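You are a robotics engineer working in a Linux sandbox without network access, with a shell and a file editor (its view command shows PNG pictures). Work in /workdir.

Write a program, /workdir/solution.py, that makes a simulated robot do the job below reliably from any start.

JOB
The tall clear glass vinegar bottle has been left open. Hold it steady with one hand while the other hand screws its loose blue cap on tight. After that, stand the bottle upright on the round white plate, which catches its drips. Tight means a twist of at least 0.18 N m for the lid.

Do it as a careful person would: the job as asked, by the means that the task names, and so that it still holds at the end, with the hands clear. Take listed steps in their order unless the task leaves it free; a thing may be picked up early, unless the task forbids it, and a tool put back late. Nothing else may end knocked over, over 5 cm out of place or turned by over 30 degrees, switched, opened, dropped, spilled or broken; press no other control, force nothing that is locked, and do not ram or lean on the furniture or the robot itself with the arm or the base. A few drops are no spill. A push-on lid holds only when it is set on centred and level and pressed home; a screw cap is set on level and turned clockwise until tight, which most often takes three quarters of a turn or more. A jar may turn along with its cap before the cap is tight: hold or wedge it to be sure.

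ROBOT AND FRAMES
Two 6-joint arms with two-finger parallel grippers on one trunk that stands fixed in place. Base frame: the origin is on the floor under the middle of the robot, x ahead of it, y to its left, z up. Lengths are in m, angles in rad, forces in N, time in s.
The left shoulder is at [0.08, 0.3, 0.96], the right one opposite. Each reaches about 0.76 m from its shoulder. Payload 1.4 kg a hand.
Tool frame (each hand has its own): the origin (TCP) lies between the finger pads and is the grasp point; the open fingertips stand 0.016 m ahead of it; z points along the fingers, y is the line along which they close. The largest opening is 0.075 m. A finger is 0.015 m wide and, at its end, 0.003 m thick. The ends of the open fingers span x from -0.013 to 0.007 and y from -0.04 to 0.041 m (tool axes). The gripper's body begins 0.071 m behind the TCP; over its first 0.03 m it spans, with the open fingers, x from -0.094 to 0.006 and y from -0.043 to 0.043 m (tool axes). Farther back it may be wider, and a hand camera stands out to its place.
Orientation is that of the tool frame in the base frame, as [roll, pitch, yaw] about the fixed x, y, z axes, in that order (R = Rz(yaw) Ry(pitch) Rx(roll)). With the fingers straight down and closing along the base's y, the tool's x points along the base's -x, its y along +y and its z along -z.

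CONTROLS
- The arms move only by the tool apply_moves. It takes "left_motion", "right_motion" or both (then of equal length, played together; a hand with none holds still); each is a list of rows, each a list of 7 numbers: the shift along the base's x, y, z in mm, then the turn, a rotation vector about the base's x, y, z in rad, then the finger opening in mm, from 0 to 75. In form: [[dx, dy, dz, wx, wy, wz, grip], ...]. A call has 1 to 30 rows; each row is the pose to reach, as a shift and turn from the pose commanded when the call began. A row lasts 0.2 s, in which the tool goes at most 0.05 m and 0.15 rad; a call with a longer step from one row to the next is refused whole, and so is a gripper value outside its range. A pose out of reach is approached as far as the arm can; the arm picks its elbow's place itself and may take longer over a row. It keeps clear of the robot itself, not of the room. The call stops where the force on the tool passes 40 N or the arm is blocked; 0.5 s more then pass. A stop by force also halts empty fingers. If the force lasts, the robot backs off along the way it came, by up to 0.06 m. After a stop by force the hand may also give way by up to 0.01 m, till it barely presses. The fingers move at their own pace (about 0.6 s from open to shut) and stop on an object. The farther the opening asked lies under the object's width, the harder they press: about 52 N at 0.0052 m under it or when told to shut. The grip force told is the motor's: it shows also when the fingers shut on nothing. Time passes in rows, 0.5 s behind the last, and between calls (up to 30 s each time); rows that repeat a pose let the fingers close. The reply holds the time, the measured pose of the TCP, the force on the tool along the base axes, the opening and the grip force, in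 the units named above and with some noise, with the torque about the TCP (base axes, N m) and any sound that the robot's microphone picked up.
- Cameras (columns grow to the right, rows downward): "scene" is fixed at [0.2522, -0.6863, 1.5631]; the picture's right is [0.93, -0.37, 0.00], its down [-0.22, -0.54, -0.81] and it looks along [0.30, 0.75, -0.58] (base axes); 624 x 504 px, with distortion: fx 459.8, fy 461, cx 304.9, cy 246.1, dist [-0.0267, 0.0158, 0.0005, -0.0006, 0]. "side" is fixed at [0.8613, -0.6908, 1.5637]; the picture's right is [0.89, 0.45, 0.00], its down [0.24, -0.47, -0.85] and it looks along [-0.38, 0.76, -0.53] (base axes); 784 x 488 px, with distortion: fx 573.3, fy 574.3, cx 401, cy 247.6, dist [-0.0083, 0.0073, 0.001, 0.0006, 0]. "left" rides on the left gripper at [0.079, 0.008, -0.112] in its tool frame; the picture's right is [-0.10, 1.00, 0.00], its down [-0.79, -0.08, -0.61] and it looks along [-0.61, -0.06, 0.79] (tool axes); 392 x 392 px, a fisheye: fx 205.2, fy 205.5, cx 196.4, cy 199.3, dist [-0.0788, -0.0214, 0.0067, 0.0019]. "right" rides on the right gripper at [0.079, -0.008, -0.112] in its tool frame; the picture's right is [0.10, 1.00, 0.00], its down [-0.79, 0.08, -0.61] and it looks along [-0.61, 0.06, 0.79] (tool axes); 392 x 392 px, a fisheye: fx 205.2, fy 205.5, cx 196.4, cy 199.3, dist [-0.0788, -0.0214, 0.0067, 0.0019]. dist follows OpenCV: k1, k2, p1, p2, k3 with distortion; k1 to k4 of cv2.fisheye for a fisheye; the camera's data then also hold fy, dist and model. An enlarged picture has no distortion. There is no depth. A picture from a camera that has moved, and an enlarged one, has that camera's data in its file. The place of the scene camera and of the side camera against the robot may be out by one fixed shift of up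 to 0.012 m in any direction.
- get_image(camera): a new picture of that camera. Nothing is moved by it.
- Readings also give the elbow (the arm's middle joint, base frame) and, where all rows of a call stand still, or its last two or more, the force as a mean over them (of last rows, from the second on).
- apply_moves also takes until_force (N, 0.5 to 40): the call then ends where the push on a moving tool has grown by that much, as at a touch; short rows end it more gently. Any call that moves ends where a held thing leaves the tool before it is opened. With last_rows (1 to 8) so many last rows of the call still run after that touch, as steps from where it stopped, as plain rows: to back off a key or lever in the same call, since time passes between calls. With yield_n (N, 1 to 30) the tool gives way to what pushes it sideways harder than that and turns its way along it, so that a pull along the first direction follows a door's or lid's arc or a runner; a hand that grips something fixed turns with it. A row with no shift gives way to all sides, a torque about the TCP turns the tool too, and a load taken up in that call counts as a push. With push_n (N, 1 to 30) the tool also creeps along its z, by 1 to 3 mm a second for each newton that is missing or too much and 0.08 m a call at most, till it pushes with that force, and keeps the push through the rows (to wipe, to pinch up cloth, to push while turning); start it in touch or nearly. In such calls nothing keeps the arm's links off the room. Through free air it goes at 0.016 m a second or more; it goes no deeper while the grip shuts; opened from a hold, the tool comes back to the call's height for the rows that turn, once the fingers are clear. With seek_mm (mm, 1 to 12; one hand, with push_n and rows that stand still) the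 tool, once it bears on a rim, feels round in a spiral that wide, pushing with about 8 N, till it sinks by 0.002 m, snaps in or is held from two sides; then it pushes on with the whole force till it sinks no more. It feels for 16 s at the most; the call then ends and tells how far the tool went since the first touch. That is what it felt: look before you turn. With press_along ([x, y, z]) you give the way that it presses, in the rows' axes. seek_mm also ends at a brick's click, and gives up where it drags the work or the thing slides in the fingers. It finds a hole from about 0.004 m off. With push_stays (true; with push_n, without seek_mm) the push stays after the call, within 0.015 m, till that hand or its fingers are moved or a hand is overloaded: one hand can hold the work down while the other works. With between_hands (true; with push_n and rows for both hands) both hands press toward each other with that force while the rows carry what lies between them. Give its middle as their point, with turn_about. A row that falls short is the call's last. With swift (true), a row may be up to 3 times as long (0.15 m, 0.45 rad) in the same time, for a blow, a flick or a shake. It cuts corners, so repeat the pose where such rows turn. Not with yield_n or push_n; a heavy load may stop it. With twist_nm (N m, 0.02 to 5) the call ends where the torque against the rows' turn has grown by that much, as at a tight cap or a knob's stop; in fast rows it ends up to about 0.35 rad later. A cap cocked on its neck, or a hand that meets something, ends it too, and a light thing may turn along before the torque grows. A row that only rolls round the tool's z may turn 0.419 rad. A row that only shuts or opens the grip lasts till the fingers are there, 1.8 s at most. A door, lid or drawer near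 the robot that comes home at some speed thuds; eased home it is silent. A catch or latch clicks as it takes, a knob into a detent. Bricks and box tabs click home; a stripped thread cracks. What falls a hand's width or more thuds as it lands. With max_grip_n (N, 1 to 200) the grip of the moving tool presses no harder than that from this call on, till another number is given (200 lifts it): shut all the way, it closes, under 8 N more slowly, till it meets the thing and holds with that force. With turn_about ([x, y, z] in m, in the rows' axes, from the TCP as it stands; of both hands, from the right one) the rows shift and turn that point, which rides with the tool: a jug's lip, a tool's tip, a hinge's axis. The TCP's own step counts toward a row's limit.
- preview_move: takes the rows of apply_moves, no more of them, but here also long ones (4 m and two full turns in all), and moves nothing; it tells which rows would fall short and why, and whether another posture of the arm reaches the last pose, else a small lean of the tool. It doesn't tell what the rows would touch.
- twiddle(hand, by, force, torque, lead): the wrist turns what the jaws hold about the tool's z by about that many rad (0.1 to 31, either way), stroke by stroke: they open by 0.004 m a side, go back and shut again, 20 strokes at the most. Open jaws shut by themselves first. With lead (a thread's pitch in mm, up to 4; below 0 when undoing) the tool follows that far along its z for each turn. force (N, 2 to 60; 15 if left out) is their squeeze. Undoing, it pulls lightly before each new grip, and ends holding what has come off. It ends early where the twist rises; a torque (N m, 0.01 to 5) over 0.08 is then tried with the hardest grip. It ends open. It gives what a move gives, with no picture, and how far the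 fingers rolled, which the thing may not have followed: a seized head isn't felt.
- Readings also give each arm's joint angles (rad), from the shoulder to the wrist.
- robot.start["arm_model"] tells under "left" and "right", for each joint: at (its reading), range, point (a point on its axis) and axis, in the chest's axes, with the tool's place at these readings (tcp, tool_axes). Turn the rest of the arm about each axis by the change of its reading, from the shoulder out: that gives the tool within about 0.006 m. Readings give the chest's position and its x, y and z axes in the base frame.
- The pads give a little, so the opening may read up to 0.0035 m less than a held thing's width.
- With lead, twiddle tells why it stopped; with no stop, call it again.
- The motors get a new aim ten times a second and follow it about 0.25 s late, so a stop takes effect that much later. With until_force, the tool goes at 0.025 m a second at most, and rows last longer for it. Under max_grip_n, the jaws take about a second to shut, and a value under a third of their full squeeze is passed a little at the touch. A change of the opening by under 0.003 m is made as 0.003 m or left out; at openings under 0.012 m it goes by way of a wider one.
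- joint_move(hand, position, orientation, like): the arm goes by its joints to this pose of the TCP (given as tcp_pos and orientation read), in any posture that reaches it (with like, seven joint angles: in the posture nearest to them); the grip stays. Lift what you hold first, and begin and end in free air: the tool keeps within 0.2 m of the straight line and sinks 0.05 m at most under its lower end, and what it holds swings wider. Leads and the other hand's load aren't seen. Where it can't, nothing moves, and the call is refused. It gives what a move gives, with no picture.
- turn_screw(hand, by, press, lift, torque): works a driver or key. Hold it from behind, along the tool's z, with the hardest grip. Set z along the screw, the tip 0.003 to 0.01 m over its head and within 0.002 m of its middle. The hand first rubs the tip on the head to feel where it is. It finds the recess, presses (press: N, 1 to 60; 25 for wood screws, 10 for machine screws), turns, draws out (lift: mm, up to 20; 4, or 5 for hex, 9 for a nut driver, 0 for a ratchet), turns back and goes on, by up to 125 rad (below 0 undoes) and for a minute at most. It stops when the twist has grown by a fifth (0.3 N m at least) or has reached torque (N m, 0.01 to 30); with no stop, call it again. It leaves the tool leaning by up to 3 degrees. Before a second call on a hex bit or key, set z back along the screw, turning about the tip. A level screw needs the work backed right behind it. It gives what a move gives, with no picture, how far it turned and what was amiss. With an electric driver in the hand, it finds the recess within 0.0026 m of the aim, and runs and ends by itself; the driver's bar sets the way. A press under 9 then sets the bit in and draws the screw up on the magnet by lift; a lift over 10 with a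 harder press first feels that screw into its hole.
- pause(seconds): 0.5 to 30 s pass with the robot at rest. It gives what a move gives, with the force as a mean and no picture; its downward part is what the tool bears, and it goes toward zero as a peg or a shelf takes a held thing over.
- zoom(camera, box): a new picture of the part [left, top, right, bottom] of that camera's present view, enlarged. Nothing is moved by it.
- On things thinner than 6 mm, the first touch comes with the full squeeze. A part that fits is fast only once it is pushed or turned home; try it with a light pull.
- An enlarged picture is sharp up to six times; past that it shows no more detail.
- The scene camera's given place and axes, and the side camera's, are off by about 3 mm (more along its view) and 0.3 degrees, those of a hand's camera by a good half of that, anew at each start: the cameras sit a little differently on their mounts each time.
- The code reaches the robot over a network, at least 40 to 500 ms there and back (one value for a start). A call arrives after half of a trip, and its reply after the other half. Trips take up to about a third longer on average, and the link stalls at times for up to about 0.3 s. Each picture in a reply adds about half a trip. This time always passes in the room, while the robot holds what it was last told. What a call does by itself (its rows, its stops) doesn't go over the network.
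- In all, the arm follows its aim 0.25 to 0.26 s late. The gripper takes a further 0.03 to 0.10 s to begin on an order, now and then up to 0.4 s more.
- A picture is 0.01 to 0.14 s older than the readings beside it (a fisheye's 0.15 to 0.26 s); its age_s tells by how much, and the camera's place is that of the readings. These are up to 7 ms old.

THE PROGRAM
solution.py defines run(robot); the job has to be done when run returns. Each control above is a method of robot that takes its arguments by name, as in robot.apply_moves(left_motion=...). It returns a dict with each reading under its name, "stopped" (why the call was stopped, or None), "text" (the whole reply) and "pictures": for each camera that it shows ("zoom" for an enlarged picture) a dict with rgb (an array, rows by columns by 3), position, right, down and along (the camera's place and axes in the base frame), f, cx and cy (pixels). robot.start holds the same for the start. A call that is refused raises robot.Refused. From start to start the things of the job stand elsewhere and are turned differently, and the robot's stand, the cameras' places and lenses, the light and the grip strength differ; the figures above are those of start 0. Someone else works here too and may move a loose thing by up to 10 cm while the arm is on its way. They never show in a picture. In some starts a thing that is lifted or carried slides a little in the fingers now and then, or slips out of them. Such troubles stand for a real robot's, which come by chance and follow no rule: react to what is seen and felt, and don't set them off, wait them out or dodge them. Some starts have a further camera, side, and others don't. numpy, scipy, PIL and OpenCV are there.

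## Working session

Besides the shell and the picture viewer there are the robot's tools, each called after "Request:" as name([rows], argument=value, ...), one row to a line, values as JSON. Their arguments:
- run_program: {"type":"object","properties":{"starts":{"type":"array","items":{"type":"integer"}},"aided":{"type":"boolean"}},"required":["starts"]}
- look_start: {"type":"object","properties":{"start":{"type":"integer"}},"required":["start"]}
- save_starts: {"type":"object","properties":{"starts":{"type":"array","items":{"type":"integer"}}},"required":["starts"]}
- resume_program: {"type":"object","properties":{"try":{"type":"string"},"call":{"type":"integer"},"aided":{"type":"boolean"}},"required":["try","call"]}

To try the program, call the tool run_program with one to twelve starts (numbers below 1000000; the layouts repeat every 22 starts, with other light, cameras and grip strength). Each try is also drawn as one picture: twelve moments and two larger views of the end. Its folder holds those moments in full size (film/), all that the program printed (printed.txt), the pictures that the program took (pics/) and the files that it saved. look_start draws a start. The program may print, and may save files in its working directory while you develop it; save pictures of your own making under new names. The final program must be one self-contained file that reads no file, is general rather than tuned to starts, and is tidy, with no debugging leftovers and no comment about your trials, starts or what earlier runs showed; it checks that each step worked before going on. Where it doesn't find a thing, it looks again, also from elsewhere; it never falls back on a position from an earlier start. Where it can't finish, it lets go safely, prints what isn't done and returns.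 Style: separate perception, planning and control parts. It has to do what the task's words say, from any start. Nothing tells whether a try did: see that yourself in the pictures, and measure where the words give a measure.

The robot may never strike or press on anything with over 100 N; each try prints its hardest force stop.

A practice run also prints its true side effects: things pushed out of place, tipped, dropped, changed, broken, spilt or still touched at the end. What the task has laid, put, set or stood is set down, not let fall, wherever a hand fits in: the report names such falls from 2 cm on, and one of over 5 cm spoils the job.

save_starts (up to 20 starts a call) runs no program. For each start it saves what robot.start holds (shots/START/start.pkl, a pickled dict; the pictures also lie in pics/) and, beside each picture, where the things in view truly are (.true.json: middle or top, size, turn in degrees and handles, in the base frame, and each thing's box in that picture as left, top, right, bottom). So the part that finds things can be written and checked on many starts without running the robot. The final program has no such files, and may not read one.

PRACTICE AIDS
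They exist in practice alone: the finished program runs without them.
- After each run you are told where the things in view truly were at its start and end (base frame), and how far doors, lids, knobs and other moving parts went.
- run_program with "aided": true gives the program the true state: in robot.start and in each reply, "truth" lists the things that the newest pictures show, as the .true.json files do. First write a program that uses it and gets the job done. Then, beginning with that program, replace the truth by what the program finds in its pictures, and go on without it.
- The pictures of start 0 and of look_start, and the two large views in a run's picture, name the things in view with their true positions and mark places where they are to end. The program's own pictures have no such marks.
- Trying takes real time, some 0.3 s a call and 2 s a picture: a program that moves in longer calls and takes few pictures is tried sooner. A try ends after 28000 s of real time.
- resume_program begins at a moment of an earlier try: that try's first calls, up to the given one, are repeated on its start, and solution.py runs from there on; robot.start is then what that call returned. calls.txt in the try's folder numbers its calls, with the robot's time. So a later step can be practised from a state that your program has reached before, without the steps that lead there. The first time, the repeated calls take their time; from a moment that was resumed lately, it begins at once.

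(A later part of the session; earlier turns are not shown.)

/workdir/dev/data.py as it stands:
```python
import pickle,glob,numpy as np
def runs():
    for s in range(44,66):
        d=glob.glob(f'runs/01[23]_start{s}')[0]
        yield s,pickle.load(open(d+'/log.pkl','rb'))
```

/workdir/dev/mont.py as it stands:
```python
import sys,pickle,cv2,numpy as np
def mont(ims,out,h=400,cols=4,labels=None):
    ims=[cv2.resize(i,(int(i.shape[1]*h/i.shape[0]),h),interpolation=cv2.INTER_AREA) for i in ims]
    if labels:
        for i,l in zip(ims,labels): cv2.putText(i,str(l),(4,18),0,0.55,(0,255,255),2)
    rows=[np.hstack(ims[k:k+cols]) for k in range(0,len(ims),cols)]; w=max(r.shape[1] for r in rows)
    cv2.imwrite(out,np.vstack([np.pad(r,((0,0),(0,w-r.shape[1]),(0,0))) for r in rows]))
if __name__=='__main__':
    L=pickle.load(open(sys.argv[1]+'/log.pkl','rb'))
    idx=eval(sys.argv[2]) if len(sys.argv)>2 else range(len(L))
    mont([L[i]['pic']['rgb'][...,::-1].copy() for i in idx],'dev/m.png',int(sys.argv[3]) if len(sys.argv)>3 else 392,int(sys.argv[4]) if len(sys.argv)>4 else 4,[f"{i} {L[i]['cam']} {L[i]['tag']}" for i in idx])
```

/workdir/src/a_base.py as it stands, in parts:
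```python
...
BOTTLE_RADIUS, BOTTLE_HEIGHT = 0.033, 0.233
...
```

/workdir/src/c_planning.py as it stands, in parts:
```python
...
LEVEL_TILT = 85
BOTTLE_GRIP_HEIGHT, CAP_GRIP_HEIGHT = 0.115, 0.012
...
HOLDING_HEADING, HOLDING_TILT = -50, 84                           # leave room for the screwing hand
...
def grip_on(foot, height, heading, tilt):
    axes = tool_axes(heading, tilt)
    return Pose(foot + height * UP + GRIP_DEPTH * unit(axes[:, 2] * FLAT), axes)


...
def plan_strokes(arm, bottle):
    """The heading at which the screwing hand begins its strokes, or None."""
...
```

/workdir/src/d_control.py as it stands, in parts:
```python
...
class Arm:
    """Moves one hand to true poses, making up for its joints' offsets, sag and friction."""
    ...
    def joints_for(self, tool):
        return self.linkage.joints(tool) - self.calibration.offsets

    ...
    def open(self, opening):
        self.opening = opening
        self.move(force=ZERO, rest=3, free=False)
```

Request:
run_program(starts=[1,2,4,10,17], aided=true)

```text
start 1: the program ran to its end; ended at 245 s after 211 calls; force stops 2, the hardest at 40 N; side effects: none; picture: runs/019_start1/film.png
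truly, at the start (base frame, m): vinegar bottle middle [0.685, -0.051, 1.026], turned 15.0 degrees; side plate middle [0.689, 0.167, 0.92], turned 27.0 degrees; lid middle [0.69, -0.18, 0.919], turned -90.0 degrees
truly, at the end (base frame, m): vinegar bottle middle [0.689, 0.176, 1.033], turned 8.0 degrees; side plate middle [0.689, 0.167, 0.92], turned 27.0 degrees; lid middle [0.689, 0.176, 1.144], turned 58.0 degrees
truly, parts that move: right hot plate heat dial turns from 210 (shut) to 0 (open) degrees: 210 at the start, 210 to 210 on the way, 210 at the end; left hot plate heat dial turns from 210 (shut) to 0 (open) degrees: 210 at the start, 210 to 210 on the way, 210 at the end
Setback: the left hand stopped in row 1 (left hand): the force on the tool passed its limit at 40 N (the readings are from after the stop); the commanded pose is now the measured one.
Setback: the left hand stopped in row 6 (left hand): the force on the tool passed its limit at 40 N (the readings are from after the stop); the commanded pose is now the measured one.
Done: the cap is tight and the bottle stands on the plate.

start 2: the program ran to its end; ended at 197 s after 163 calls; force stops 0; side effects: none; picture: runs/019_start2/film.png
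truly, at the start (base frame, m): vinegar bottle middle [0.572, -0.11, 1.026], turned 64.0 degrees; side plate middle [0.631, 0.134, 0.92], turned -40.0 degrees; lid middle [0.64, -0.23, 0.919], turned -90.0 degrees; sink plug middle [0.84, -0.25, 0.924], turned -90.0 degrees
truly, at the end (base frame, m): vinegar bottle middle [0.635, 0.135, 1.033], turned 60.0 degrees; side plate middle [0.631, 0.134, 0.92], turned -40.0 degrees; lid middle [0.635, 0.135, 1.144], turned 61.0 degrees
truly, parts that move: right hot plate heat dial turns from 210 (shut) to 0 (open) degrees: 210 at the start, 210 to 210 on the way, 210 at the end; left hot plate heat dial turns from 210 (shut) to 0 (open) degrees: 210 at the start, 210 to 210 on the way, 210 at the end
Done: the cap is tight and the bottle stands on the plate.

start 4: the program ran to its end; ended at 204 s after 168 calls; force stops 0; side effects: none; picture: runs/019_start4/film.png
truly, at the start (base frame, m): vinegar bottle middle [0.613, -0.085, 1.026], turned 76.0 degrees; side plate middle [0.631, 0.21, 0.92], turned 40.0 degrees; lid middle [0.64, -0.23, 0.919], turned -90.0 degrees; sink plug middle [0.84, -0.25, 0.924], turned -90.0 degrees
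truly, at the end (base frame, m): vinegar bottle middle [0.632, 0.208, 1.033], turned 82.0 degrees; side plate middle [0.631, 0.21, 0.92], turned 40.0 degrees; lid middle [0.632, 0.208, 1.144], turned 70.0 degrees
truly, parts that move: right hot plate heat dial turns from 210 (shut) to 0 (open) degrees: 210 at the start, 210 to 210 on the way, 210 at the end; left hot plate heat dial turns from 210 (shut) to 0 (open) degrees: 210 at the start, 210 to 210 on the way, 210 at the end
Done: the cap is tight and the bottle stands on the plate.

start 10: the program ran to its end; ended at 268 s after 165 calls; force stops 0; side effects: none; picture: runs/019_start10/film.png
truly, at the start (base frame, m): vinegar bottle middle [0.544, 0.077, 1.026], turned 63.0 degrees; side plate middle [0.575, 0.285, 0.92], turned -127.0 degrees; lid middle [0.59, -0.13, 0.919], turned -90.0 degrees; sink plug middle [0.79, -0.15, 0.924], turned -90.0 degrees; pan cupboard door middle [0.515, 0.129, 0.51], turned to 0.0 degrees (shut 0.0, open 108.0); dish cloth middle [0.837, 0.305, 0.916], its own corners [[0.782, 0.204, 0.913], [0.786, 0.204, 0.919], [0.788, 0.404, 0.919], [0.784, 0.404, 0.913]], 52% lying open
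truly, at the end (base frame, m): vinegar bottle middle [0.577, 0.28, 1.033], turned 83.0 degrees; side plate middle [0.575, 0.285, 0.92], turned -127.0 degrees; lid middle [0.577, 0.28, 1.144], turned 85.0 degrees
truly, parts that move: pan cupboard door turns from 0 (shut) to 108 (open) degrees: 0 at the start, 0 to 0 on the way, 0 at the end; right hot plate heat dial turns from 210 (shut) to 0 (open) degrees: 210 at the start, 210 to 210 on the way, 210 at the end; left hot plate heat dial turns from 210 (shut) to 0 (open) degrees: 210 at the start, 210 to 210 on the way, 210 at the end
Done: the cap is tight and the bottle stands on the plate.

start 17: the program ran to its end; ended at 219 s after 182 calls; force stops 0; side effects: none; picture: runs/019_start17/film.png
truly, at the start (base frame, m): vinegar bottle middle [0.734, 0.002, 1.026], turned -153.0 degrees; side plate middle [0.626, 0.25, 0.92], turned 55.0 degrees; lid middle [0.64, -0.18, 0.919], turned -90.0 degrees
truly, at the end (base frame, m): vinegar bottle middle [0.619, 0.243, 1.033], turned -176.0 degrees; side plate middle [0.626, 0.25, 0.92], turned 55.0 degrees; lid middle [0.619, 0.243, 1.144], turned 67.0 degrees
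truly, parts that move: right hot plate heat dial turns from 210 (shut) to 0 (open) degrees: 210 at the start, 210 to 210 on the way, 210 at the end; left hot plate heat dial turns from 210 (shut) to 0 (open) degrees: 210 at the start, 210 to 210 on the way, 210 at the end; soap dispenser pump slides from 0 (shut) to 13 (open) mm: -0 at the start, -0 to -0 on the way, -0 at the end
Done: the cap is tight and the bottle stands on the plate.
```

```bash
cd /workdir && cut -c1-260 runs/019_start1/log.txt | grep -v "learn misfit" | head -150
```

```text
[2 0s] find scene plate [0.6905 0.1663 0.9115] lean [0. 0.] q 0.82 off [ 50.5 146.3   1.5] err [ 1.5 -0.7  1.5]
[4 0s] find scene bottle [ 0.6855 -0.0537  0.9119] lean [0.2 0.5] q 0.86 off [ 45.5 -73.7   1.9] err [ 0.5 -2.7  1.9]
[6 0s] find scene cap [ 0.6915 -0.1804  0.9123] lean [-0.1  0.1] q 0.99 off [  51.5 -200.4    2.3] err [ 1.5 -0.4  2.3]
[8 0s] find side plate [0.6981 0.1703 0.9094] lean [-0.5  0.2] q 0.74 off [ 58.1 150.3  -0.6] err [ 9.1  3.3 -0.6]
[10 0s] find side bottle [ 0.6897 -0.0445  0.9135] lean [ 0.5 -0.1] q 0.73 off [ 49.7 -64.5   3.5] err [4.7 6.5 3.5]
[12 0s] find side cap [ 0.6962 -0.1734  0.9143] lean [-0.1 -0. ] q 0.98 off [  56.2 -193.4    4.3] err [6.2 6.6 4.3]
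[20 13s] ready 0.9123275787096834 0.5820000000000003 {'bottle': array([ 0.6881, -0.0506,  0.9123]), 'plate': array([0.6929, 0.1689, 0.9123]), 'cap': array([ 0.6943, -0.1769,  0.9123])} [array([2.7, 3.4, 0.2]), array([-2.7, -3.4, -0.2])]
[21 13s] find scene cap [ 0.694  -0.1773  0.9128] lean [-0.1  0.1] q 1.00 off [-0.3 -0.4  0.5] err [4.  2.7 2.8]
[23 13s] find right cap [ 0.6977 -0.196   0.9411] lean [-3.4 -0.4] q 1.00 off [  3.4 -19.1  28.7] err [  7.7 -16.   31.1]
[26 17s] find right cap [ 0.6796 -0.174   0.9197] lean [-2.4 -1.7] q 0.98 off [-12.4   4.9   6.2] err [-10.4   6.    9.7]
[29 20s] find right cap [ 0.684  -0.179   0.9155] lean [-2.6 -1. ] q 0.97 off [ 0.  -0.5  0.3] err [-6.   1.   5.5]
[29 20s] steep 16.0 46.0 [ 0.62   -0.28    0.9145] bias [-12.   -2.6   0. ]
[33 28s] pinch 0.0308 16.2
[40 36s] find right cap [ 0.6161 -0.2827  0.9141] lean [-2.4 -0.7] q 0.95 off [-3.9 -2.7 -0.3] err [-10.9  -2.7   4.1]
[41 36s] find scene bottle [ 0.6881 -0.0473  0.9114] lean [ 0.4 -0.1] q 0.67 off [-0.   3.3 -0.9] err [3.1 3.7 1.4]
[42 36s] find scene plate [0.6867 0.1533 0.9243] lean [0.6 0.4] q 0.72 off [ -6.2 -15.6  12. ] err [ -2.3 -13.7  14.3]
[44 40s] find left bottle [ 0.6925 -0.0668  0.9578] lean [-6.8  1.9] q 0.78 off [  5.  -18.5  45.4] err [  7.5 -15.8  47.8]
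[46 42s] find left bottle [ 0.6778 -0.0491  0.9147] lean [-0.8 -0.1] q 0.78 off [-5.4 -1.   2.5] err [-7.2  1.9  4.7]
[48 44s] find left bottle [ 0.6748 -0.0481  0.9152] lean [ 0.7 -0.9] q 0.73 off [-5.4 -0.8  2.8] err [-10.2   2.9   5.2]
[51 47s] bottle in hand [-6.5 -0.2 30. ] [ 0.5 -1.1] 0.88 foot [ 0.6752 -0.0496  0.917 ] true [ 0.685 -0.051  0.91 ] 0
[54 50s] bottle in hand [ 2.4 -0.9 -4.6] [ 0.1 -0.6] 0.88 foot [ 0.6741 -0.0501  0.9154] true [ 0.685 -0.051  0.91 ] 0
[56 53s] bottle in hand [ 2.5 -1.5 -4.6] [-0.1 -0.5] 0.86 foot [ 0.6739 -0.0504  0.9153] true [ 0.685 -0.051  0.91 ] 0
[56 53s] clasp -42.0 84.0 0.0643 58.4 tilt 83.92847930363314 -0.231186072669189 bias [-10.8  -1.1   0. ]
[56 53s] work spot [ 0.6342 -0.14    0.9153] [ 0.6739 -0.0504  0.9153]
[57 53s] bottle in hand [ 2.5 -1.5 -4.8] [-0.2 -0.5] 0.87 foot [ 0.6738 -0.0503  0.9153] true [ 0.685 -0.051  0.91 ] 0
[58 56s] STOPPED stopped in row 9 (left hand): the arm was blocked; the commanded pose is now the measured one
[60 58s] bottle in hand [ 1.2 -1.7 -3.4] [ 2.2 -1.7] 0.82 foot [ 0.6731 -0.0496  0.9182] true [ 0.681 -0.05   0.909] 3
[60 58s] SANK [ -0.7   0.7 -12.1]
[61 62s] STOPPED stopped in row 15 (left hand): the arm was blocked; the commanded pose is now the measured one
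[63 63s] bottle in hand [ 1.6 -1.5 -5.8] [-0.1 -0.3] 0.87 foot [ 0.6339 -0.141   0.92  ] true [ 0.642 -0.141  0.91 ] 0
[63 63s] SANK [ -0.3  -1.  -10.3]
[66 66s] bottle in hand [ 2.  -1.5 -4.9] [-0.6 -0.2] 0.86 foot [ 0.6362 -0.1433  0.9188] true [ 0.644 -0.142  0.91 ] 0
[66 66s] down [ 2.2 -2.3  3.5]
[68 68s] bottle in hand [15.5 -2.5 -8.3] [-0.2 -0.3] 0.84 foot [ 0.6364 -0.1431  0.9187] true [ 0.645 -0.143  0.91 ] 0
[71 70s] bottle in hand [ 6.1 -1.3 -5.6] [-0.1 -0.4] 0.87 foot [ 0.636  -0.1436  0.9185] true [ 0.645 -0.143  0.91 ] 0
[73 73s] bottle in hand [ 5.6 -1.6 -5.5] [-0.2 -0.3] 0.85 foot [ 0.6352 -0.1432  0.918 ] true [ 0.644 -0.142  0.91 ] 0
[73 73s] clasp -50 84 0.0641 58.2 tilt 85.54336580415351 -0.10552067108886831 bias [-10.8  -1.1   0. ]
[77 77s] find right cap [ 0.6152 -0.278   0.9147] lean [ 0.2 -0.7] q 0.81 off [-2.8  2.9  0.5] err [-11.8   2.    4.7]
[80 84s] pinch 0.03 17.6
[82 86s] in hand [13.   0.5 -8. ] 83.9 [-1.5 -0.8] 0.77 0.03
[84 88s] ring 0.96
[86 92s] ring 0.77
[86 92s] in hand [13.1 -0.6 -8.3] 84.1 [-0.9 -0.5] 0.84 0.03
[86 92s]   cap - mouth [-2.5  1.9 18.5] true [-2.  2. 19.] 1 0
[89 95s] ring 0.84
[89 95s] in hand [13.3 -0.3 -8. ] 84.2 [ 0.4 -0.7] 0.76 0.03
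[89 95s]   cap - mouth [ 1.8 -0.   1. ] true [2. 0. 1.] 1 0
[92 98s] ring 0.82
[92 98s] in hand [12.9 -0.8 -8. ] 84.2 [ 0.4 -0.9] 0.79 0.03
[92 98s]   cap - mouth [-0.1 -0.5  2.1] true [ 0. -1.  2.] 2 0
[95 101s] ring 0.64
[95 101s] in hand [13.2 -0.7 -8.4] 84.3 [-0.6 -0.3] 0.73 0.03
[95 101s]   cap - mouth [  0.1   0.4 -11.2] true [  0.  -1. -12.] 0 0
[101 108s] stroke 48 [0.   0.06 0.06 0.08 0.06 0.09 0.05] 0.07 -0.02 0.03
[104 113s] ring 0.74
[106 114s] ring 0.72
[106 114s] regrip [ 0.4 -0.7  0.2] cap [-0.   0.1  6. ] [ 0.6 -0.2] 0.84 -81.0
[107 117s] pinch 0.0302 32.9
[113 124s] stroke 48 [0.   0.12 0.05 0.04 0.06 0.07 0.08] 0.13 -0.02 0.0302
[116 129s] ring 0.74
[118 130s] ring 0.71
[118 130s] regrip [ 0.8 -0.5 -0.4] cap [-0.   0.   5.4] [ 0.1 -0.4] 0.91 -130.0
[119 133s] pinch 0.0302 33.0
[125 141s] stroke 48 [0.   0.04 0.07 0.1  0.11 0.06 0.06] 0.11 -0.02 0.0302
[128 145s] ring 0.68
[128 145s] regrip [-0.9 -1.1  0.1] cap [-0.  -0.1  4.9] [0.1 0.2] 0.9 -178.0
[129 148s] pinch 0.0305 33.3
[135 156s] stroke 48 [0.   0.08 0.06 0.1  0.08 0.09 0.07] 0.08 -0.06 0.0307
[138 160s] ring 0.71
[138 160s] regrip [-2.  -1.5  1.1] cap [-0.2 -0.3  4.3] [ 1.  -0.5] 0.84 135.0
[139 163s] pinch 0.0307 31.9
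[146 171s] stroke 48 [0.   0.07 0.15 0.07 0.16 0.11 0.11 0.1 ] 0.14 -0.06 0.0307
[149 176s] ring 0.66
[151 177s] ring 0.72
[151 177s] regrip [ 0.8 -1.9  1.1] cap [-0.1 -0.2  4. ] [ 0.5 -0.3] 0.87 87.0
[152 180s] pinch 0.0304 34.0
[160 189s] stroke 34 [0.   0.14 0.24 0.24 0.22 0.31 0.31 0.36 0.61] 0.67 -0.55 0.0304
[163 193s] ring 0.68
[163 193s] regrip [-0.4 -0.9  0.4] cap [-0. -0.  4.] [0.5 0.5] 0.88 57.0
[167 201s] find scene cap [ 0.6468 -0.1419  1.1346] lean [ 0. -0.] q 0.67 off [ 0.4 -2.1  2. ] err [ 1.8 -2.9  5.6]
[167 201s] aligned [-12.5  -1.3   0. ] True
[168 201s] find scene plate [0.694  0.1708 0.9107] lean [-0.1  0.2] q 0.44 off [ 0.2  2.8 -1.6] err [5.  3.8 0.7]
[168 201s] plate [0.6805 0.1675 0.9153] [ -44.9 -308.5    1.7]
[169 201s] bottle in hand [ 5.3 -1.6 -5.3] [ 0.2 -0.6] 0.84 foot [ 0.6358 -0.1411  0.9173] true [ 0.645 -0.139  0.91 ] 0
[170 204s] carry [ 2.9 -1.2 16.6] 4.0 lead [-5.3  2.4 18.6] [-11.1  -6.6  48.8] 8.9
[171 204s] bottle in hand [ 9.2 -2.1 -4. ] [-1.2  0.5] 0.8 foot [ 0.6391 -0.1435  0.9623] true [ 0.638 -0.136  0.912] 3
[172 205s] STOPPED stopped in row 1 (left hand): the force on the tool passed its limit at 40 N (the readings are from after the stop); the commanded pose is now the measured one
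[172 205s] SETBACK f.placing(foot, heading), self.pivot, self.weight * UP, [risen],
    ~~~~~~~~~^^^^^^^^^^^^^^^^^^^^^^^^^^^^^^^^^^^^^^^^^^^^^^^^^^^^^^^^^^^^^^^^^^^^
              speed=0.07, turning=0.25, ease=True, free=False)
              ^^^^^^^^^^^^^^^^^^^^^^^^^^^^^^^^^^^^^^^^^^^^^^^^
  File "solution.py", line 1034, in move
    raise (Blocked if "blocked" in stopped else Setback)(f"the {self.side} hand {stopped}")
<run_path>.Setback: the left hand stopped in row 1 (left hand): the force on the tool passed its limit at 40 N (the readings are from after the stop); the commanded pose is now the measured one

[175 208s] find scene cap NONE
[176 208s] find side cap [ 0.6422 -0.1283  1.1354] lean [-0.  0.] q 0.61 off [-9.7 14.2  0.9] err [-3.8 11.7  7.4]
[176 208s] aligned [ -3.7 -14.3   0. ] True
[177 208s] find scene plate [0.6929 0.1684 0.9126] lean [-0.   0.1] q 0.47 off [-0.1 -0.4  0.3] err [3.9 1.4 2.6]
[177 208s] plate [0.6893 0.1545 0.9153] [ -49.9 -298.2    3.5]
[178 208s] bottle in hand [ 4.  -1.6 -4.2] [ 2.8 -2. ] 0.82 foot [ 0.6401 -0.1437  0.924 ] true [ 0.64  -0.138  0.909] 3
[179 211s] STOPPED stopped in row 6 (left hand): the force on the tool passed its limit at 40 N (the readings are from after the stop); the commanded pose is now the measured one
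[179 211s] SETBACK f.placing(foot, heading), self.pivot, self.weight * UP, [risen],
    ~~~~~~~~~^^^^^^^^^^^^^^^^^^^^^^^^^^^^^^^^^^^^^^^^^^^^^^^^^^^^^^^^^^^^^^^^^^^^
              speed=0.07, turning=0.25, ease=True, free=False)
              ^^^^^^^^^^^^^^^^^^^^^^^^^^^^^^^^^^^^^^^^^^^^^^^^
  File "solution.py", line 1034, in move
    raise (Blocked if "blocked" in stopped else Setback)(f"the {self.side} hand {stopped}")
<run_path>.Setback: the left hand stopped in row 6 (left hand): the force on the tool passed its limit at 40 N (the readings are from after the stop); the commanded pose is now the measured one

[182 214s] find scene cap NONE
[183 214s] find side cap [ 0.6398 -0.1254  1.1402] lean [-0.2  0.5] q 0.65 off [-1.6  1.9 -0.6] err [-5.2 13.6 12.2]
[183 214s] aligned [ -1.6 -17.    0. ] True
[184 214s] find scene plate [0.692  0.167  0.9139] lean [0.1 0.1] q 0.51 off [-1.1 -1.8  1.6] err [ 3.  -0.   3.9]
[184 214s] plate [0.6914 0.152  0.9153] [ -53.7 -293.6    9.8]
[185 214s] bottle in hand [ 3.8 -1.9 -3.5] [ 3.8 -2.5] 0.78 foot [ 0.6378 -0.1423  0.9251] true [ 0.637 -0.135  0.908] 5
[186 217s] carry [ -1.    0.1 -23.3] 3.2 lead [-3.3  2.2 47.9] [-6.8 -8.4 77.7] 13.2
[187 217s] bottle in hand [ 4.  -2.  -4.4] [ 3.4 -2.5] 0.79 foot [ 0.6361 -0.1416  0.9263] true [ 0.638 -0.136  0.908] 5
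[188 219s] carry [-1.6  2.2  7. ] 4.3 lead [-2.   0.7 33.6] [-6.9 -8.9 63.6] 12.2
[189 219s] bottle in hand [ 4.9 -1.3 -5.6] [ 0.5 -0.5] 0.87 foot [ 0.636  -0.1387  0.956 ] true [ 0.637 -0.136  0.942] 1
[190 221s] carry [-4.   3.8  2.2] 4.0 lead [-0.8 -2.3 33.7] [ -5.3 -12.2  63.7] 12.6
[191 221s] bottle in hand [ 3.7 -2.2 -5. ] [ 1.2 -1.1] 0.85 foot [ 0.6335 -0.1396  0.9532] true [ 0.636 -0.135  0.939] 2
[192 227s] carry [-0.3  2.5 -0.6] 3.9 lead [-1.8 -1.2 23.6] [-2.7 -9.7 48.5] 12.2
[193 227s] bottle in hand [ 4.  -1.6 -4.8] [ 2.7 -1. ] 0.85 foot [0.6917 0.1547 0.9487] true [0.703 0.15  0.94 ] 3
[194 227s] find scene cap [0.7069 0.145  1.1624] lean [ 0.3 -0.3] q 0.59 off [ 13.6 -26.7  -2.1] err [-1.1 -7.   3.4]
[194 227s] aligned [-13.4  13.2   0. ] True
[195 227s] find scene plate [0.6932 0.1694 0.912 ] lean [-0. -0.] q 0.87 off [ 0.2  0.5 -0.4] err [4.2 2.4 2. ]
[195 227s] plate [0.6796 0.1822 0.9153] [ 12.2 -27.5  33.5]
[196 227s] bottle in hand [ 4.1 -1.6 -4.6] [ 2.7 -1. ] 0.85 foot [0.6918 0.1546 0.9486] true [0.703 0.15  0.94 ] 3
[197 230s] carry [ 0.1  1.9 -7.6] 3.9 lead [-2.2 -0.6 29.1] [-3.1 -8.8 53.1] 13.0
[198 230s] bottle in hand [ 4.6 -1.8 -5.4] [2.6 0.7] 0.76 foot [0.6789 0.1845 0.9417] true [0.691 0.18  0.932] 4
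[199 232s] carry [-0.5  0.5 -3. ] 4.5 lead [-1.6 -1.9 30. ] [ -2.6 -10.1  54. ] 13.0
[200 232s] bottle in hand [ 4.9 -1.5 -6. ] [1.8 0.5] 0.78 foot [0.6789 0.1834 0.9465] true [0.692 0.18  0.938] 3
[201 232s] find scene cap [0.6945 0.1746 1.1618] lean [ 0.2 -0.3] q 0.57 off [ 2.2  4.4 -0.5] err [-1.5 -9.4  3.8]
[201 232s] aligned [-15.2   9.6   0. ] True
[202 232s] find scene plate [0.6931 0.1693 0.912 ] lean [ 0. -0.] q 0.88 off [ 0.1  0.3 -0.3] err [4.1 2.3 2. ]
[202 232s] plate [0.6777 0.1786 0.9153] [ 1.2  4.9 31.2]
[205 237s] bottle in hand [ 5.  -2.  -5.7] [0.7 0.1] 0.84 foot [0.6764 0.1832 0.9209] true [0.69  0.179 0.916] 2
[205 237s] down [-2.5 -0.2 -0.4]
[207 238s] bottle in hand [ 0.2 -2.1 -2.2] [ 0.2 -1.3] 0.9 foot [0.6761 0.1784 0.9195] true [0.689 0.175 0.916] 0
[210 244s] find scene plate [0.6931 0.1694 0.912 ] lean [ 0. -0.] q 0.87 off [ 0.2  0.5 -0.4] err [4.1 2.4 2. ]
[211 244s] find scene bottle [0.6929 0.1777 0.9162] lean [0.4 0.8] q 0.84 off [-0.   8.7 -2.1] err [3.9 1.7 0.2]
[211 244s] final bottle [-1.4  5.7  0. ]
```

```bash
cd /workdir && sed -n 160,195p runs/019_start1/calls.txt | cut -c1-250; ls runs/019_start1 runs/019_start1/film; cat dev/show.py
```

```text
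160 188.7 s apply_moves
161 190.3 s apply_moves
162 192.7 s apply_moves
163 192.8 s zoom
164 195.9 s apply_moves
165 198.1 s apply_moves
166 201.1 s apply_moves
167 201.2 s zoom
168 201.4 s zoom
169 201.7 s get_image
170 204.5 s apply_moves
171 204.6 s get_image
172 205.4 s apply_moves
173 207.1 s apply_moves
174 208.2 s apply_moves
175 208.3 s zoom
176 208.6 s zoom
177 208.8 s zoom
178 209.0 s get_image
179 210.7 s apply_moves
180 212.3 s apply_moves
181 213.5 s apply_moves
182 213.6 s zoom
183 213.8 s zoom
184 214.1 s zoom
185 214.3 s get_image
186 216.8 s apply_moves
187 216.9 s get_image
188 218.9 s apply_moves
189 219.0 s get_image
190 221.2 s apply_moves
191 221.3 s get_image
192 227.4 s apply_moves
193 227.5 s get_image
194 227.7 s zoom
195 227.9 s zoom
runs/019_start1:
calls.txt
film
film.png
log.pkl
log.txt
pics
printed.txt
solution.py

runs/019_start1/film:
00_0s.png
01_1s.png
02_19s.png
03_34s.png
04_53s.png
05_69s.png
06_98s.png
07_117s.png
08_141s.png
09_166s.png
10_207s.png
11_245s.png
from load import *
SH={s.name:s for s in(CAP,HELD_CAP,RING,BOTTLE,LABEL,PLATE)}
def best_fits(l):
    b={}
    for n,o,ax,q in l['fits']:
        if n not in b or q>=b[n][1]: b[n]=(Pose(o,ax),q)
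    return b
def draw(l,crop=True):
    v=View(l['pic'],l['gains'],Pose(*l['pose'])); S=2; im=cv2.resize(v.lens['rgb'][...,::-1],None,fx=S,fy=S,interpolation=cv2.INTER_CUBIC); U=[]
    for n,(pose,q) in best_fits(l).items():
        P,N=SH[n].outline(v,pose); uv=v.project(P); off,ok=find_edges(v,SH[n],uv,N,2); U.append(uv)
        for u,o,k in zip(uv,off,ok): cv2.circle(im,tuple(int(x) for x in np.clip(np.round((u+.5)*S-.5),-9,9999)),2,(0,255,0) if k and abs(o)<1 else (0,0,255),-1)
    if crop and U:
        uv=np.concatenate(U); c=(uv.min(0)+uv.max(0))/2*S; h=min(int(np.ptp(uv,axis=0).max()*S*.65)+10,600); im=cv2.getRectSubPix(im,(2*h,2*h),(float(c[0]),float(c[1])))
    return im[::-1,::-1].copy() if l['cam'] in('left','right') else im
if __name__=='__main__':
    ims=[];lab=[]; h=int(sys.argv[1]); cols=int(sys.argv[2])
    for a in sys.argv[3:]:
        d,ns=a.split(':'); L=pickle.load(open(glob.glob(f'runs/{d}')[0]+'/log.pkl','rb'))
        for n in ns.split(','):
            for l in L:
                if l['n']==int(n.strip('f')): ims.append(draw(l,'f' not in n)); lab.append(f"{d[-4:]} {n}")
    mont(ims,'dev/m.png',h,cols,lab)
```

View /workdir/runs/019_start1/film.png

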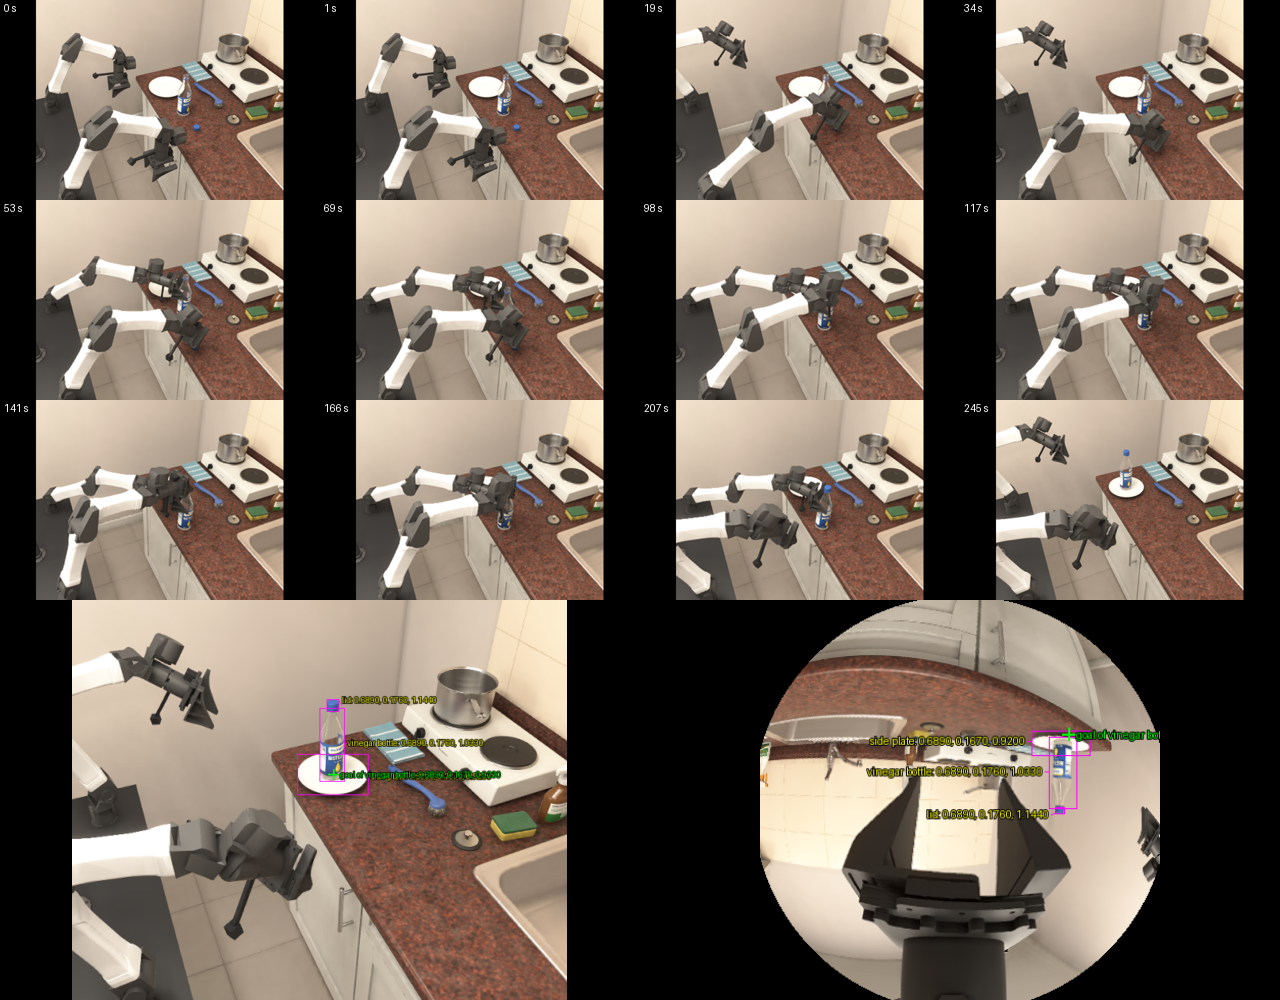

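```bash
cd /workdir && cat dev/load.py && python3 - <<'E'
import sys; sys.path.insert(0,'dev')
from load import *
L=pickle.load(open('runs/019_start1/log.pkl','rb'))
for l in L:
    if l['cam']=='left' and l['n']>=56:
        t=l['truth'].get('vinegar bottle',{})
        print(l['n'], np.round(l['joints'],3), np.round(l['pic']['position'],4), np.round(l['pose'][0],4), l['pic'].get('age_s'), t.get('centre'), t.get('foot_top_z'), t.get('tilt'))
E
python3 dev/show.py 400 4 019_start1:169f,171f,178f,185f
```

```text
import sys,pickle,glob,json,time; sys.path.insert(0,'/workdir/dev')
import numpy as np, cv2
np.set_printoptions(precision=4,suppress=True,linewidth=200)
exec(''.join(open(f).read() for f in sorted(glob.glob('/workdir/src/*.py'))))
from data import runs
from mont import mont
def foot(t,n): return np.array([*t[n]['centre'][:2],0.91])
def overlay(v,shape,pose,S=2,crop=True,flip=False):
    im=cv2.resize(v.lens['rgb'][...,::-1],None,fx=S,fy=S,interpolation=cv2.INTER_CUBIC)
    P,N=shape.outline(v,pose); uv=v.project(P); off,ok=find_edges(v,shape,uv,N,2)
    for u,n,o,k in zip(uv,N,off,ok):
        cv2.circle(im,tuple(np.round((u+.5)*S-.5).astype(int)),1,(0,255,0) if k and abs(o)<1 else (0,0,255),-1)
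    if crop:
        c=((uv.min(0)+uv.max(0))/2*S).astype(int); h=int(np.ptp(uv,axis=0).max()*S*.62)+4
        im=cv2.getRectSubPix(im,(2*h,2*h),(float(c[0]),float(c[1])))
    return im[::-1,::-1].copy() if flip else im
def shots(ids=range(40)):
    for i in ids:
        s=pickle.load(open(f'/workdir/shots/{i}/start.pkl','rb')); th={}
        for f in glob.glob(f'/workdir/shots/{i}/pics/*.true.json'):
            for t in json.load(open(f))['things']: th[t['name']]=t
        yield i,s,th
def gains(L,cam): return white_balance([l for l in L if l['cam']==cam][0]['pic'])
56 [-0.465  0.913  0.716 -0.052 -0.31   0.055] [0.6036 0.0241 0.9835] [0.5939 0.0334 0.9649] 0.216 [0.685, -0.051, 1.027] [0.91, 1.143] 0
57 [-0.465  0.913  0.716 -0.052 -0.31   0.055] [0.6036 0.0241 0.9835] [0.5939 0.0334 0.9649] 0.229 [0.685, -0.051, 1.027] [0.91, 1.143] 0
60 [-0.462  0.915  0.666  0.038 -0.315  0.051] [0.5996 0.0272 0.9893] [0.5895 0.0366 0.9714] 0.237 [0.681, -0.05, 1.027] [0.909, 1.146] 3
63 [-0.602  1.035  0.473  0.068 -0.314  0.05 ] [ 0.5748 -0.0583  0.9875] [ 0.5667 -0.0477  0.9688] 0.218 [0.642, -0.141, 1.027] [0.91, 1.143] 0
66 [-0.603  1.045  0.468  0.05  -0.313  0.053] [ 0.5778 -0.0607  0.9854] [ 0.5698 -0.0501  0.9664] 0.226 [0.644, -0.142, 1.027] [0.91, 1.143] 0
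68 [-0.603  1.051  0.453  0.003 -0.312  0.055] [ 0.5835 -0.0644  0.9938] [ 0.5762 -0.0542  0.9741] 0.222 [0.645, -0.143, 1.026] [0.91, 1.143] 0
71 [-0.604  1.039  0.486  0.013 -0.315  0.053] [ 0.5787 -0.0625  0.9869] [ 0.571  -0.0521  0.9676] 0.237 [0.645, -0.143, 1.026] [0.91, 1.143] 0
73 [-0.604  1.037  0.486  0.024 -0.311  0.051] [ 0.5777 -0.0617  0.9865] [ 0.5698 -0.0512  0.9674] 0.231 [0.644, -0.142, 1.027] [0.91, 1.143] 0
169 [-0.6    1.031  0.501  0.017 -0.318  0.05 ] [ 0.5784 -0.0591  0.9857] [ 0.5705 -0.0487  0.9666] 0.221 [0.645, -0.139, 1.027] [0.91, 1.143] 0
171 [-0.599  1.084  0.243  0.176 -0.318  0.046] [ 0.5819 -0.0617  1.0266] [ 0.5746 -0.0518  1.007 ] 0.223 [0.638, -0.136, 1.031] [0.912, 1.149] 3
178 [-0.598  1.115  0.276  0.202 -0.318  0.043] [ 0.5792 -0.0596  0.9954] [ 0.571  -0.049   0.9769] 0.209 [0.64, -0.138, 1.028] [0.909, 1.147] 3
185 [-0.598  1.109  0.265  0.243 -0.316  0.043] [ 0.5754 -0.0571  0.9986] [ 0.5671 -0.0465  0.9805] 0.235 [0.637, -0.135, 1.028] [0.908, 1.148] 5
187 [-0.599  1.089  0.305  0.216 -0.316  0.047] [ 0.5741 -0.0564  0.9995] [ 0.5658 -0.0458  0.9814] 0.229 [0.638, -0.136, 1.028] [0.908, 1.148] 5
189 [-0.596  1.062  0.291  0.193 -0.321  0.045] [ 0.5777 -0.057   1.0237] [ 0.5702 -0.047   1.0046] 0.214 [0.637, -0.136, 1.059] [0.942, 1.176] 1
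191 [-0.599  1.054  0.306  0.206 -0.316  0.045] [ 0.5741 -0.0569  1.0221] [ 0.5665 -0.0468  1.0033] 0.218 [0.636, -0.135, 1.057] [0.939, 1.175] 2
193 [-0.052  0.782  0.819 -0.006 -0.86   0.088] [0.6359 0.2409 1.0148] [0.6233 0.2459 0.9974] 0.218 [0.703, 0.15, 1.058] [0.94, 1.177] 3
196 [-0.052  0.782  0.819 -0.006 -0.86   0.088] [0.6359 0.2409 1.0147] [0.6233 0.2459 0.9973] 0.229 [0.703, 0.15, 1.058] [0.94, 1.177] 3
198 [ 0.005  0.722  0.961 -0.104 -0.914  0.064] [0.623  0.2695 1.0062] [0.6103 0.2736 0.9892] 0.223 [0.691, 0.18, 1.052] [0.932, 1.171] 4
200 [ 0.002  0.719  0.95  -0.095 -0.915  0.074] [0.6244 0.2686 1.011 ] [0.6118 0.2728 0.9938] 0.218 [0.692, 0.18, 1.057] [0.938, 1.175] 3
205 [ 0.003  0.727  1.047 -0.212 -0.921  0.082] [0.6242 0.269  0.985 ] [0.6113 0.2732 0.9675] 0.215 [0.69, 0.179, 1.033] [0.916, 1.151] 2
207 [ 0.001  0.728  1.05  -0.187 -0.923  0.074] [0.6196 0.2675 0.9805] [0.6064 0.2717 0.9636] 0.235 [0.689, 0.175, 1.033] [0.916, 1.15] 0
```

View /workdir/runs/019_start1/film/10_207s.png

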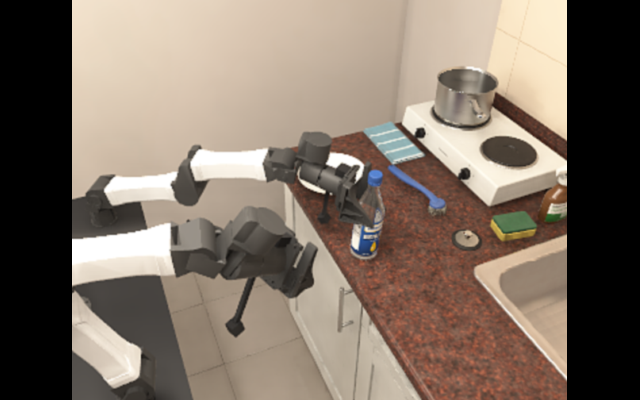

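```bash
cd /workdir && cat > dev/spots.py <<'E'
from load import *
class L: readings={'chest position':[0,0,0.9601],'left_tcp_pos':[.4,.3,.88],'left_orientation':[3.14,0,3.14],'right_tcp_pos':[.4,-.3,.88],'right_orientation':[3.14,0,3.14]}
left,right=Arm(L,'left'),Arm(L,'right')
print('       ',' '.join(f'{y:13.2f}' for y in np.arange(-.14,.1,.03)))
for x in np.arange(.55,.70,.015):
    row=[]
    for y in np.arange(-.14,.1,.03):
        b=np.array([x,y,.91]); j=left.joints_for(grip_on(b,BOTTLE_GRIP_HEIGHT+.035,HOLDING_HEADING,HOLDING_TILT))
        h=plan_strokes(right,b); e=right.joints_for(grip_on(b,BOTTLE_HEIGHT+.035,h or 56,LEVEL_TILT))[2]
        row.append(f'{j[2]:4.2f} {str(h):>4} {e:4.2f}'.rjust(13))
    print(f'{x:6.3f}','|'.join(row))
E
cd dev && python3 spots.py; cd ..; grep -h "ready\|work spot" runs/019_start*/log.txt | cut -c1-250
```

```text
                -0.14         -0.11         -0.08         -0.05         -0.02          0.01          0.04          0.07          0.10
 0.550 1.08   70 1.01|1.20   70 1.01|1.30   70 1.00|1.39   70 0.97|1.47   70 0.93|1.53   70 0.87|1.59   70 0.78|1.63   70 0.67|1.66   70 0.52
 0.565 0.99   70 0.91|1.12   70 0.92|1.23   70 0.90|1.32   70 0.87|1.40   70 0.82|1.46   70 0.75|1.52   70 0.66|1.56   70 0.53|1.59   64 0.49
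 0.580 0.90   70 0.80|1.03   70 0.81|1.15   70 0.79|1.24   70 0.76|1.32   70 0.70|1.39   70 0.62|1.44   70 0.51|1.49   64 0.50|1.52 None 0.47
 0.595 0.79   70 0.67|0.94   70 0.68|1.06   70 0.66|1.16   70 0.62|1.24   70 0.55|1.31   68 0.51|1.37   64 0.49|1.41 None 0.49|1.44 None 0.23
 0.610 0.67   70 0.52|0.83   70 0.52|0.96   70 0.50|1.07   68 0.51|1.16   66 0.49|1.23   62 0.49|1.28   56 0.49|1.33 None 0.27|1.36 None 0.00
 0.625 0.51   66 0.49|0.71   66 0.48|0.86   64 0.51|0.97   62 0.51|1.06   60 0.48|1.14 None 0.45|1.20 None 0.24|1.24 None 0.00|1.28 None 0.00
 0.640 0.28   60 0.51|0.56   60 0.49|0.73   58 0.51|0.86   56 0.49|0.96 None 0.37|1.04 None 0.14|1.10 None 0.00|1.15 None 0.00|1.19 None 0.00
 0.655 0.00 None 0.44|0.35 None 0.41|0.58 None 0.35|0.73 None 0.22|0.84 None 0.00|0.93 None 0.00|1.00 None 0.00|1.05 None 0.00|1.09 None 0.00
 0.670 0.00 None 0.06|0.00 None 0.00|0.38 None 0.00|0.58 None 0.00|0.71 None 0.00|0.81 None 0.00|0.88 None 0.00|0.94 None 0.00|0.98 None 0.00
 0.685 0.00 None 0.00|0.00 None 0.00|0.00 None 0.00|0.36 None 0.00|0.54 None 0.00|0.67 None 0.00|0.75 None 0.00|0.82 None 0.00|0.86 None 0.00
[20 13s] ready 0.9123275787096834 0.5820000000000003 {'bottle': array([ 0.6881, -0.0506,  0.9123]), 'plate': array([0.6929, 0.1689, 0.9123]), 'cap': array([ 0.6943, -0.1769,  0.9123])} [array([2.7, 3.4, 0.2]), array([-2.7, -3.4, -0.2])]
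[56 53s] work spot [ 0.6342 -0.14    0.9153] [ 0.6739 -0.0504  0.9153]
[26 27s] ready 0.906316053817365 0.46200000000000013 {'bottle': array([0.5316, 0.0776, 0.9063]), 'plate': array([0.5633, 0.2826, 0.9063]), 'cap': array([ 0.5781, -0.1313,  0.9063])} [array([6.6, 4.2, 2.8]), array([-6.6, -4.2, -2.8])]
[20 13s] ready 0.9134900121680295 0.5320000000000003 {'plate': array([0.6296, 0.2475, 0.9135]), 'cap': array([ 0.6461, -0.1821,  0.9135]), 'bottle': array([0.7376, 0.0025, 0.9135])} [array([ 1.7, -3.2,  2.7]), array([-1.7,  3.2, -2.7])]
[53 48s] work spot [ 0.599  -0.035   0.9163] [ 0.7429 -0.0029  0.9163]
[20 13s] ready 0.9103652679030446 0.5300000000000002 {'plate': array([0.6352, 0.1427, 0.9104]), 'bottle': array([ 0.5771, -0.1003,  0.9104]), 'cap': array([ 0.6433, -0.2213,  0.9104])} [array([1.2, 1. , 0.9]), array([-1.2, -1. , -0.9])]
[23 14s] ready 0.9108686052438197 0.5340000000000003 {'cap': array([ 0.6463, -0.221 ,  0.9109]), 'bottle': array([ 0.6207, -0.0774,  0.9109]), 'plate': array([0.6354, 0.2198, 0.9109])} [array([-3.5, -2.7, -0.1]), array([3.5, 2.7, 0.1])]
```

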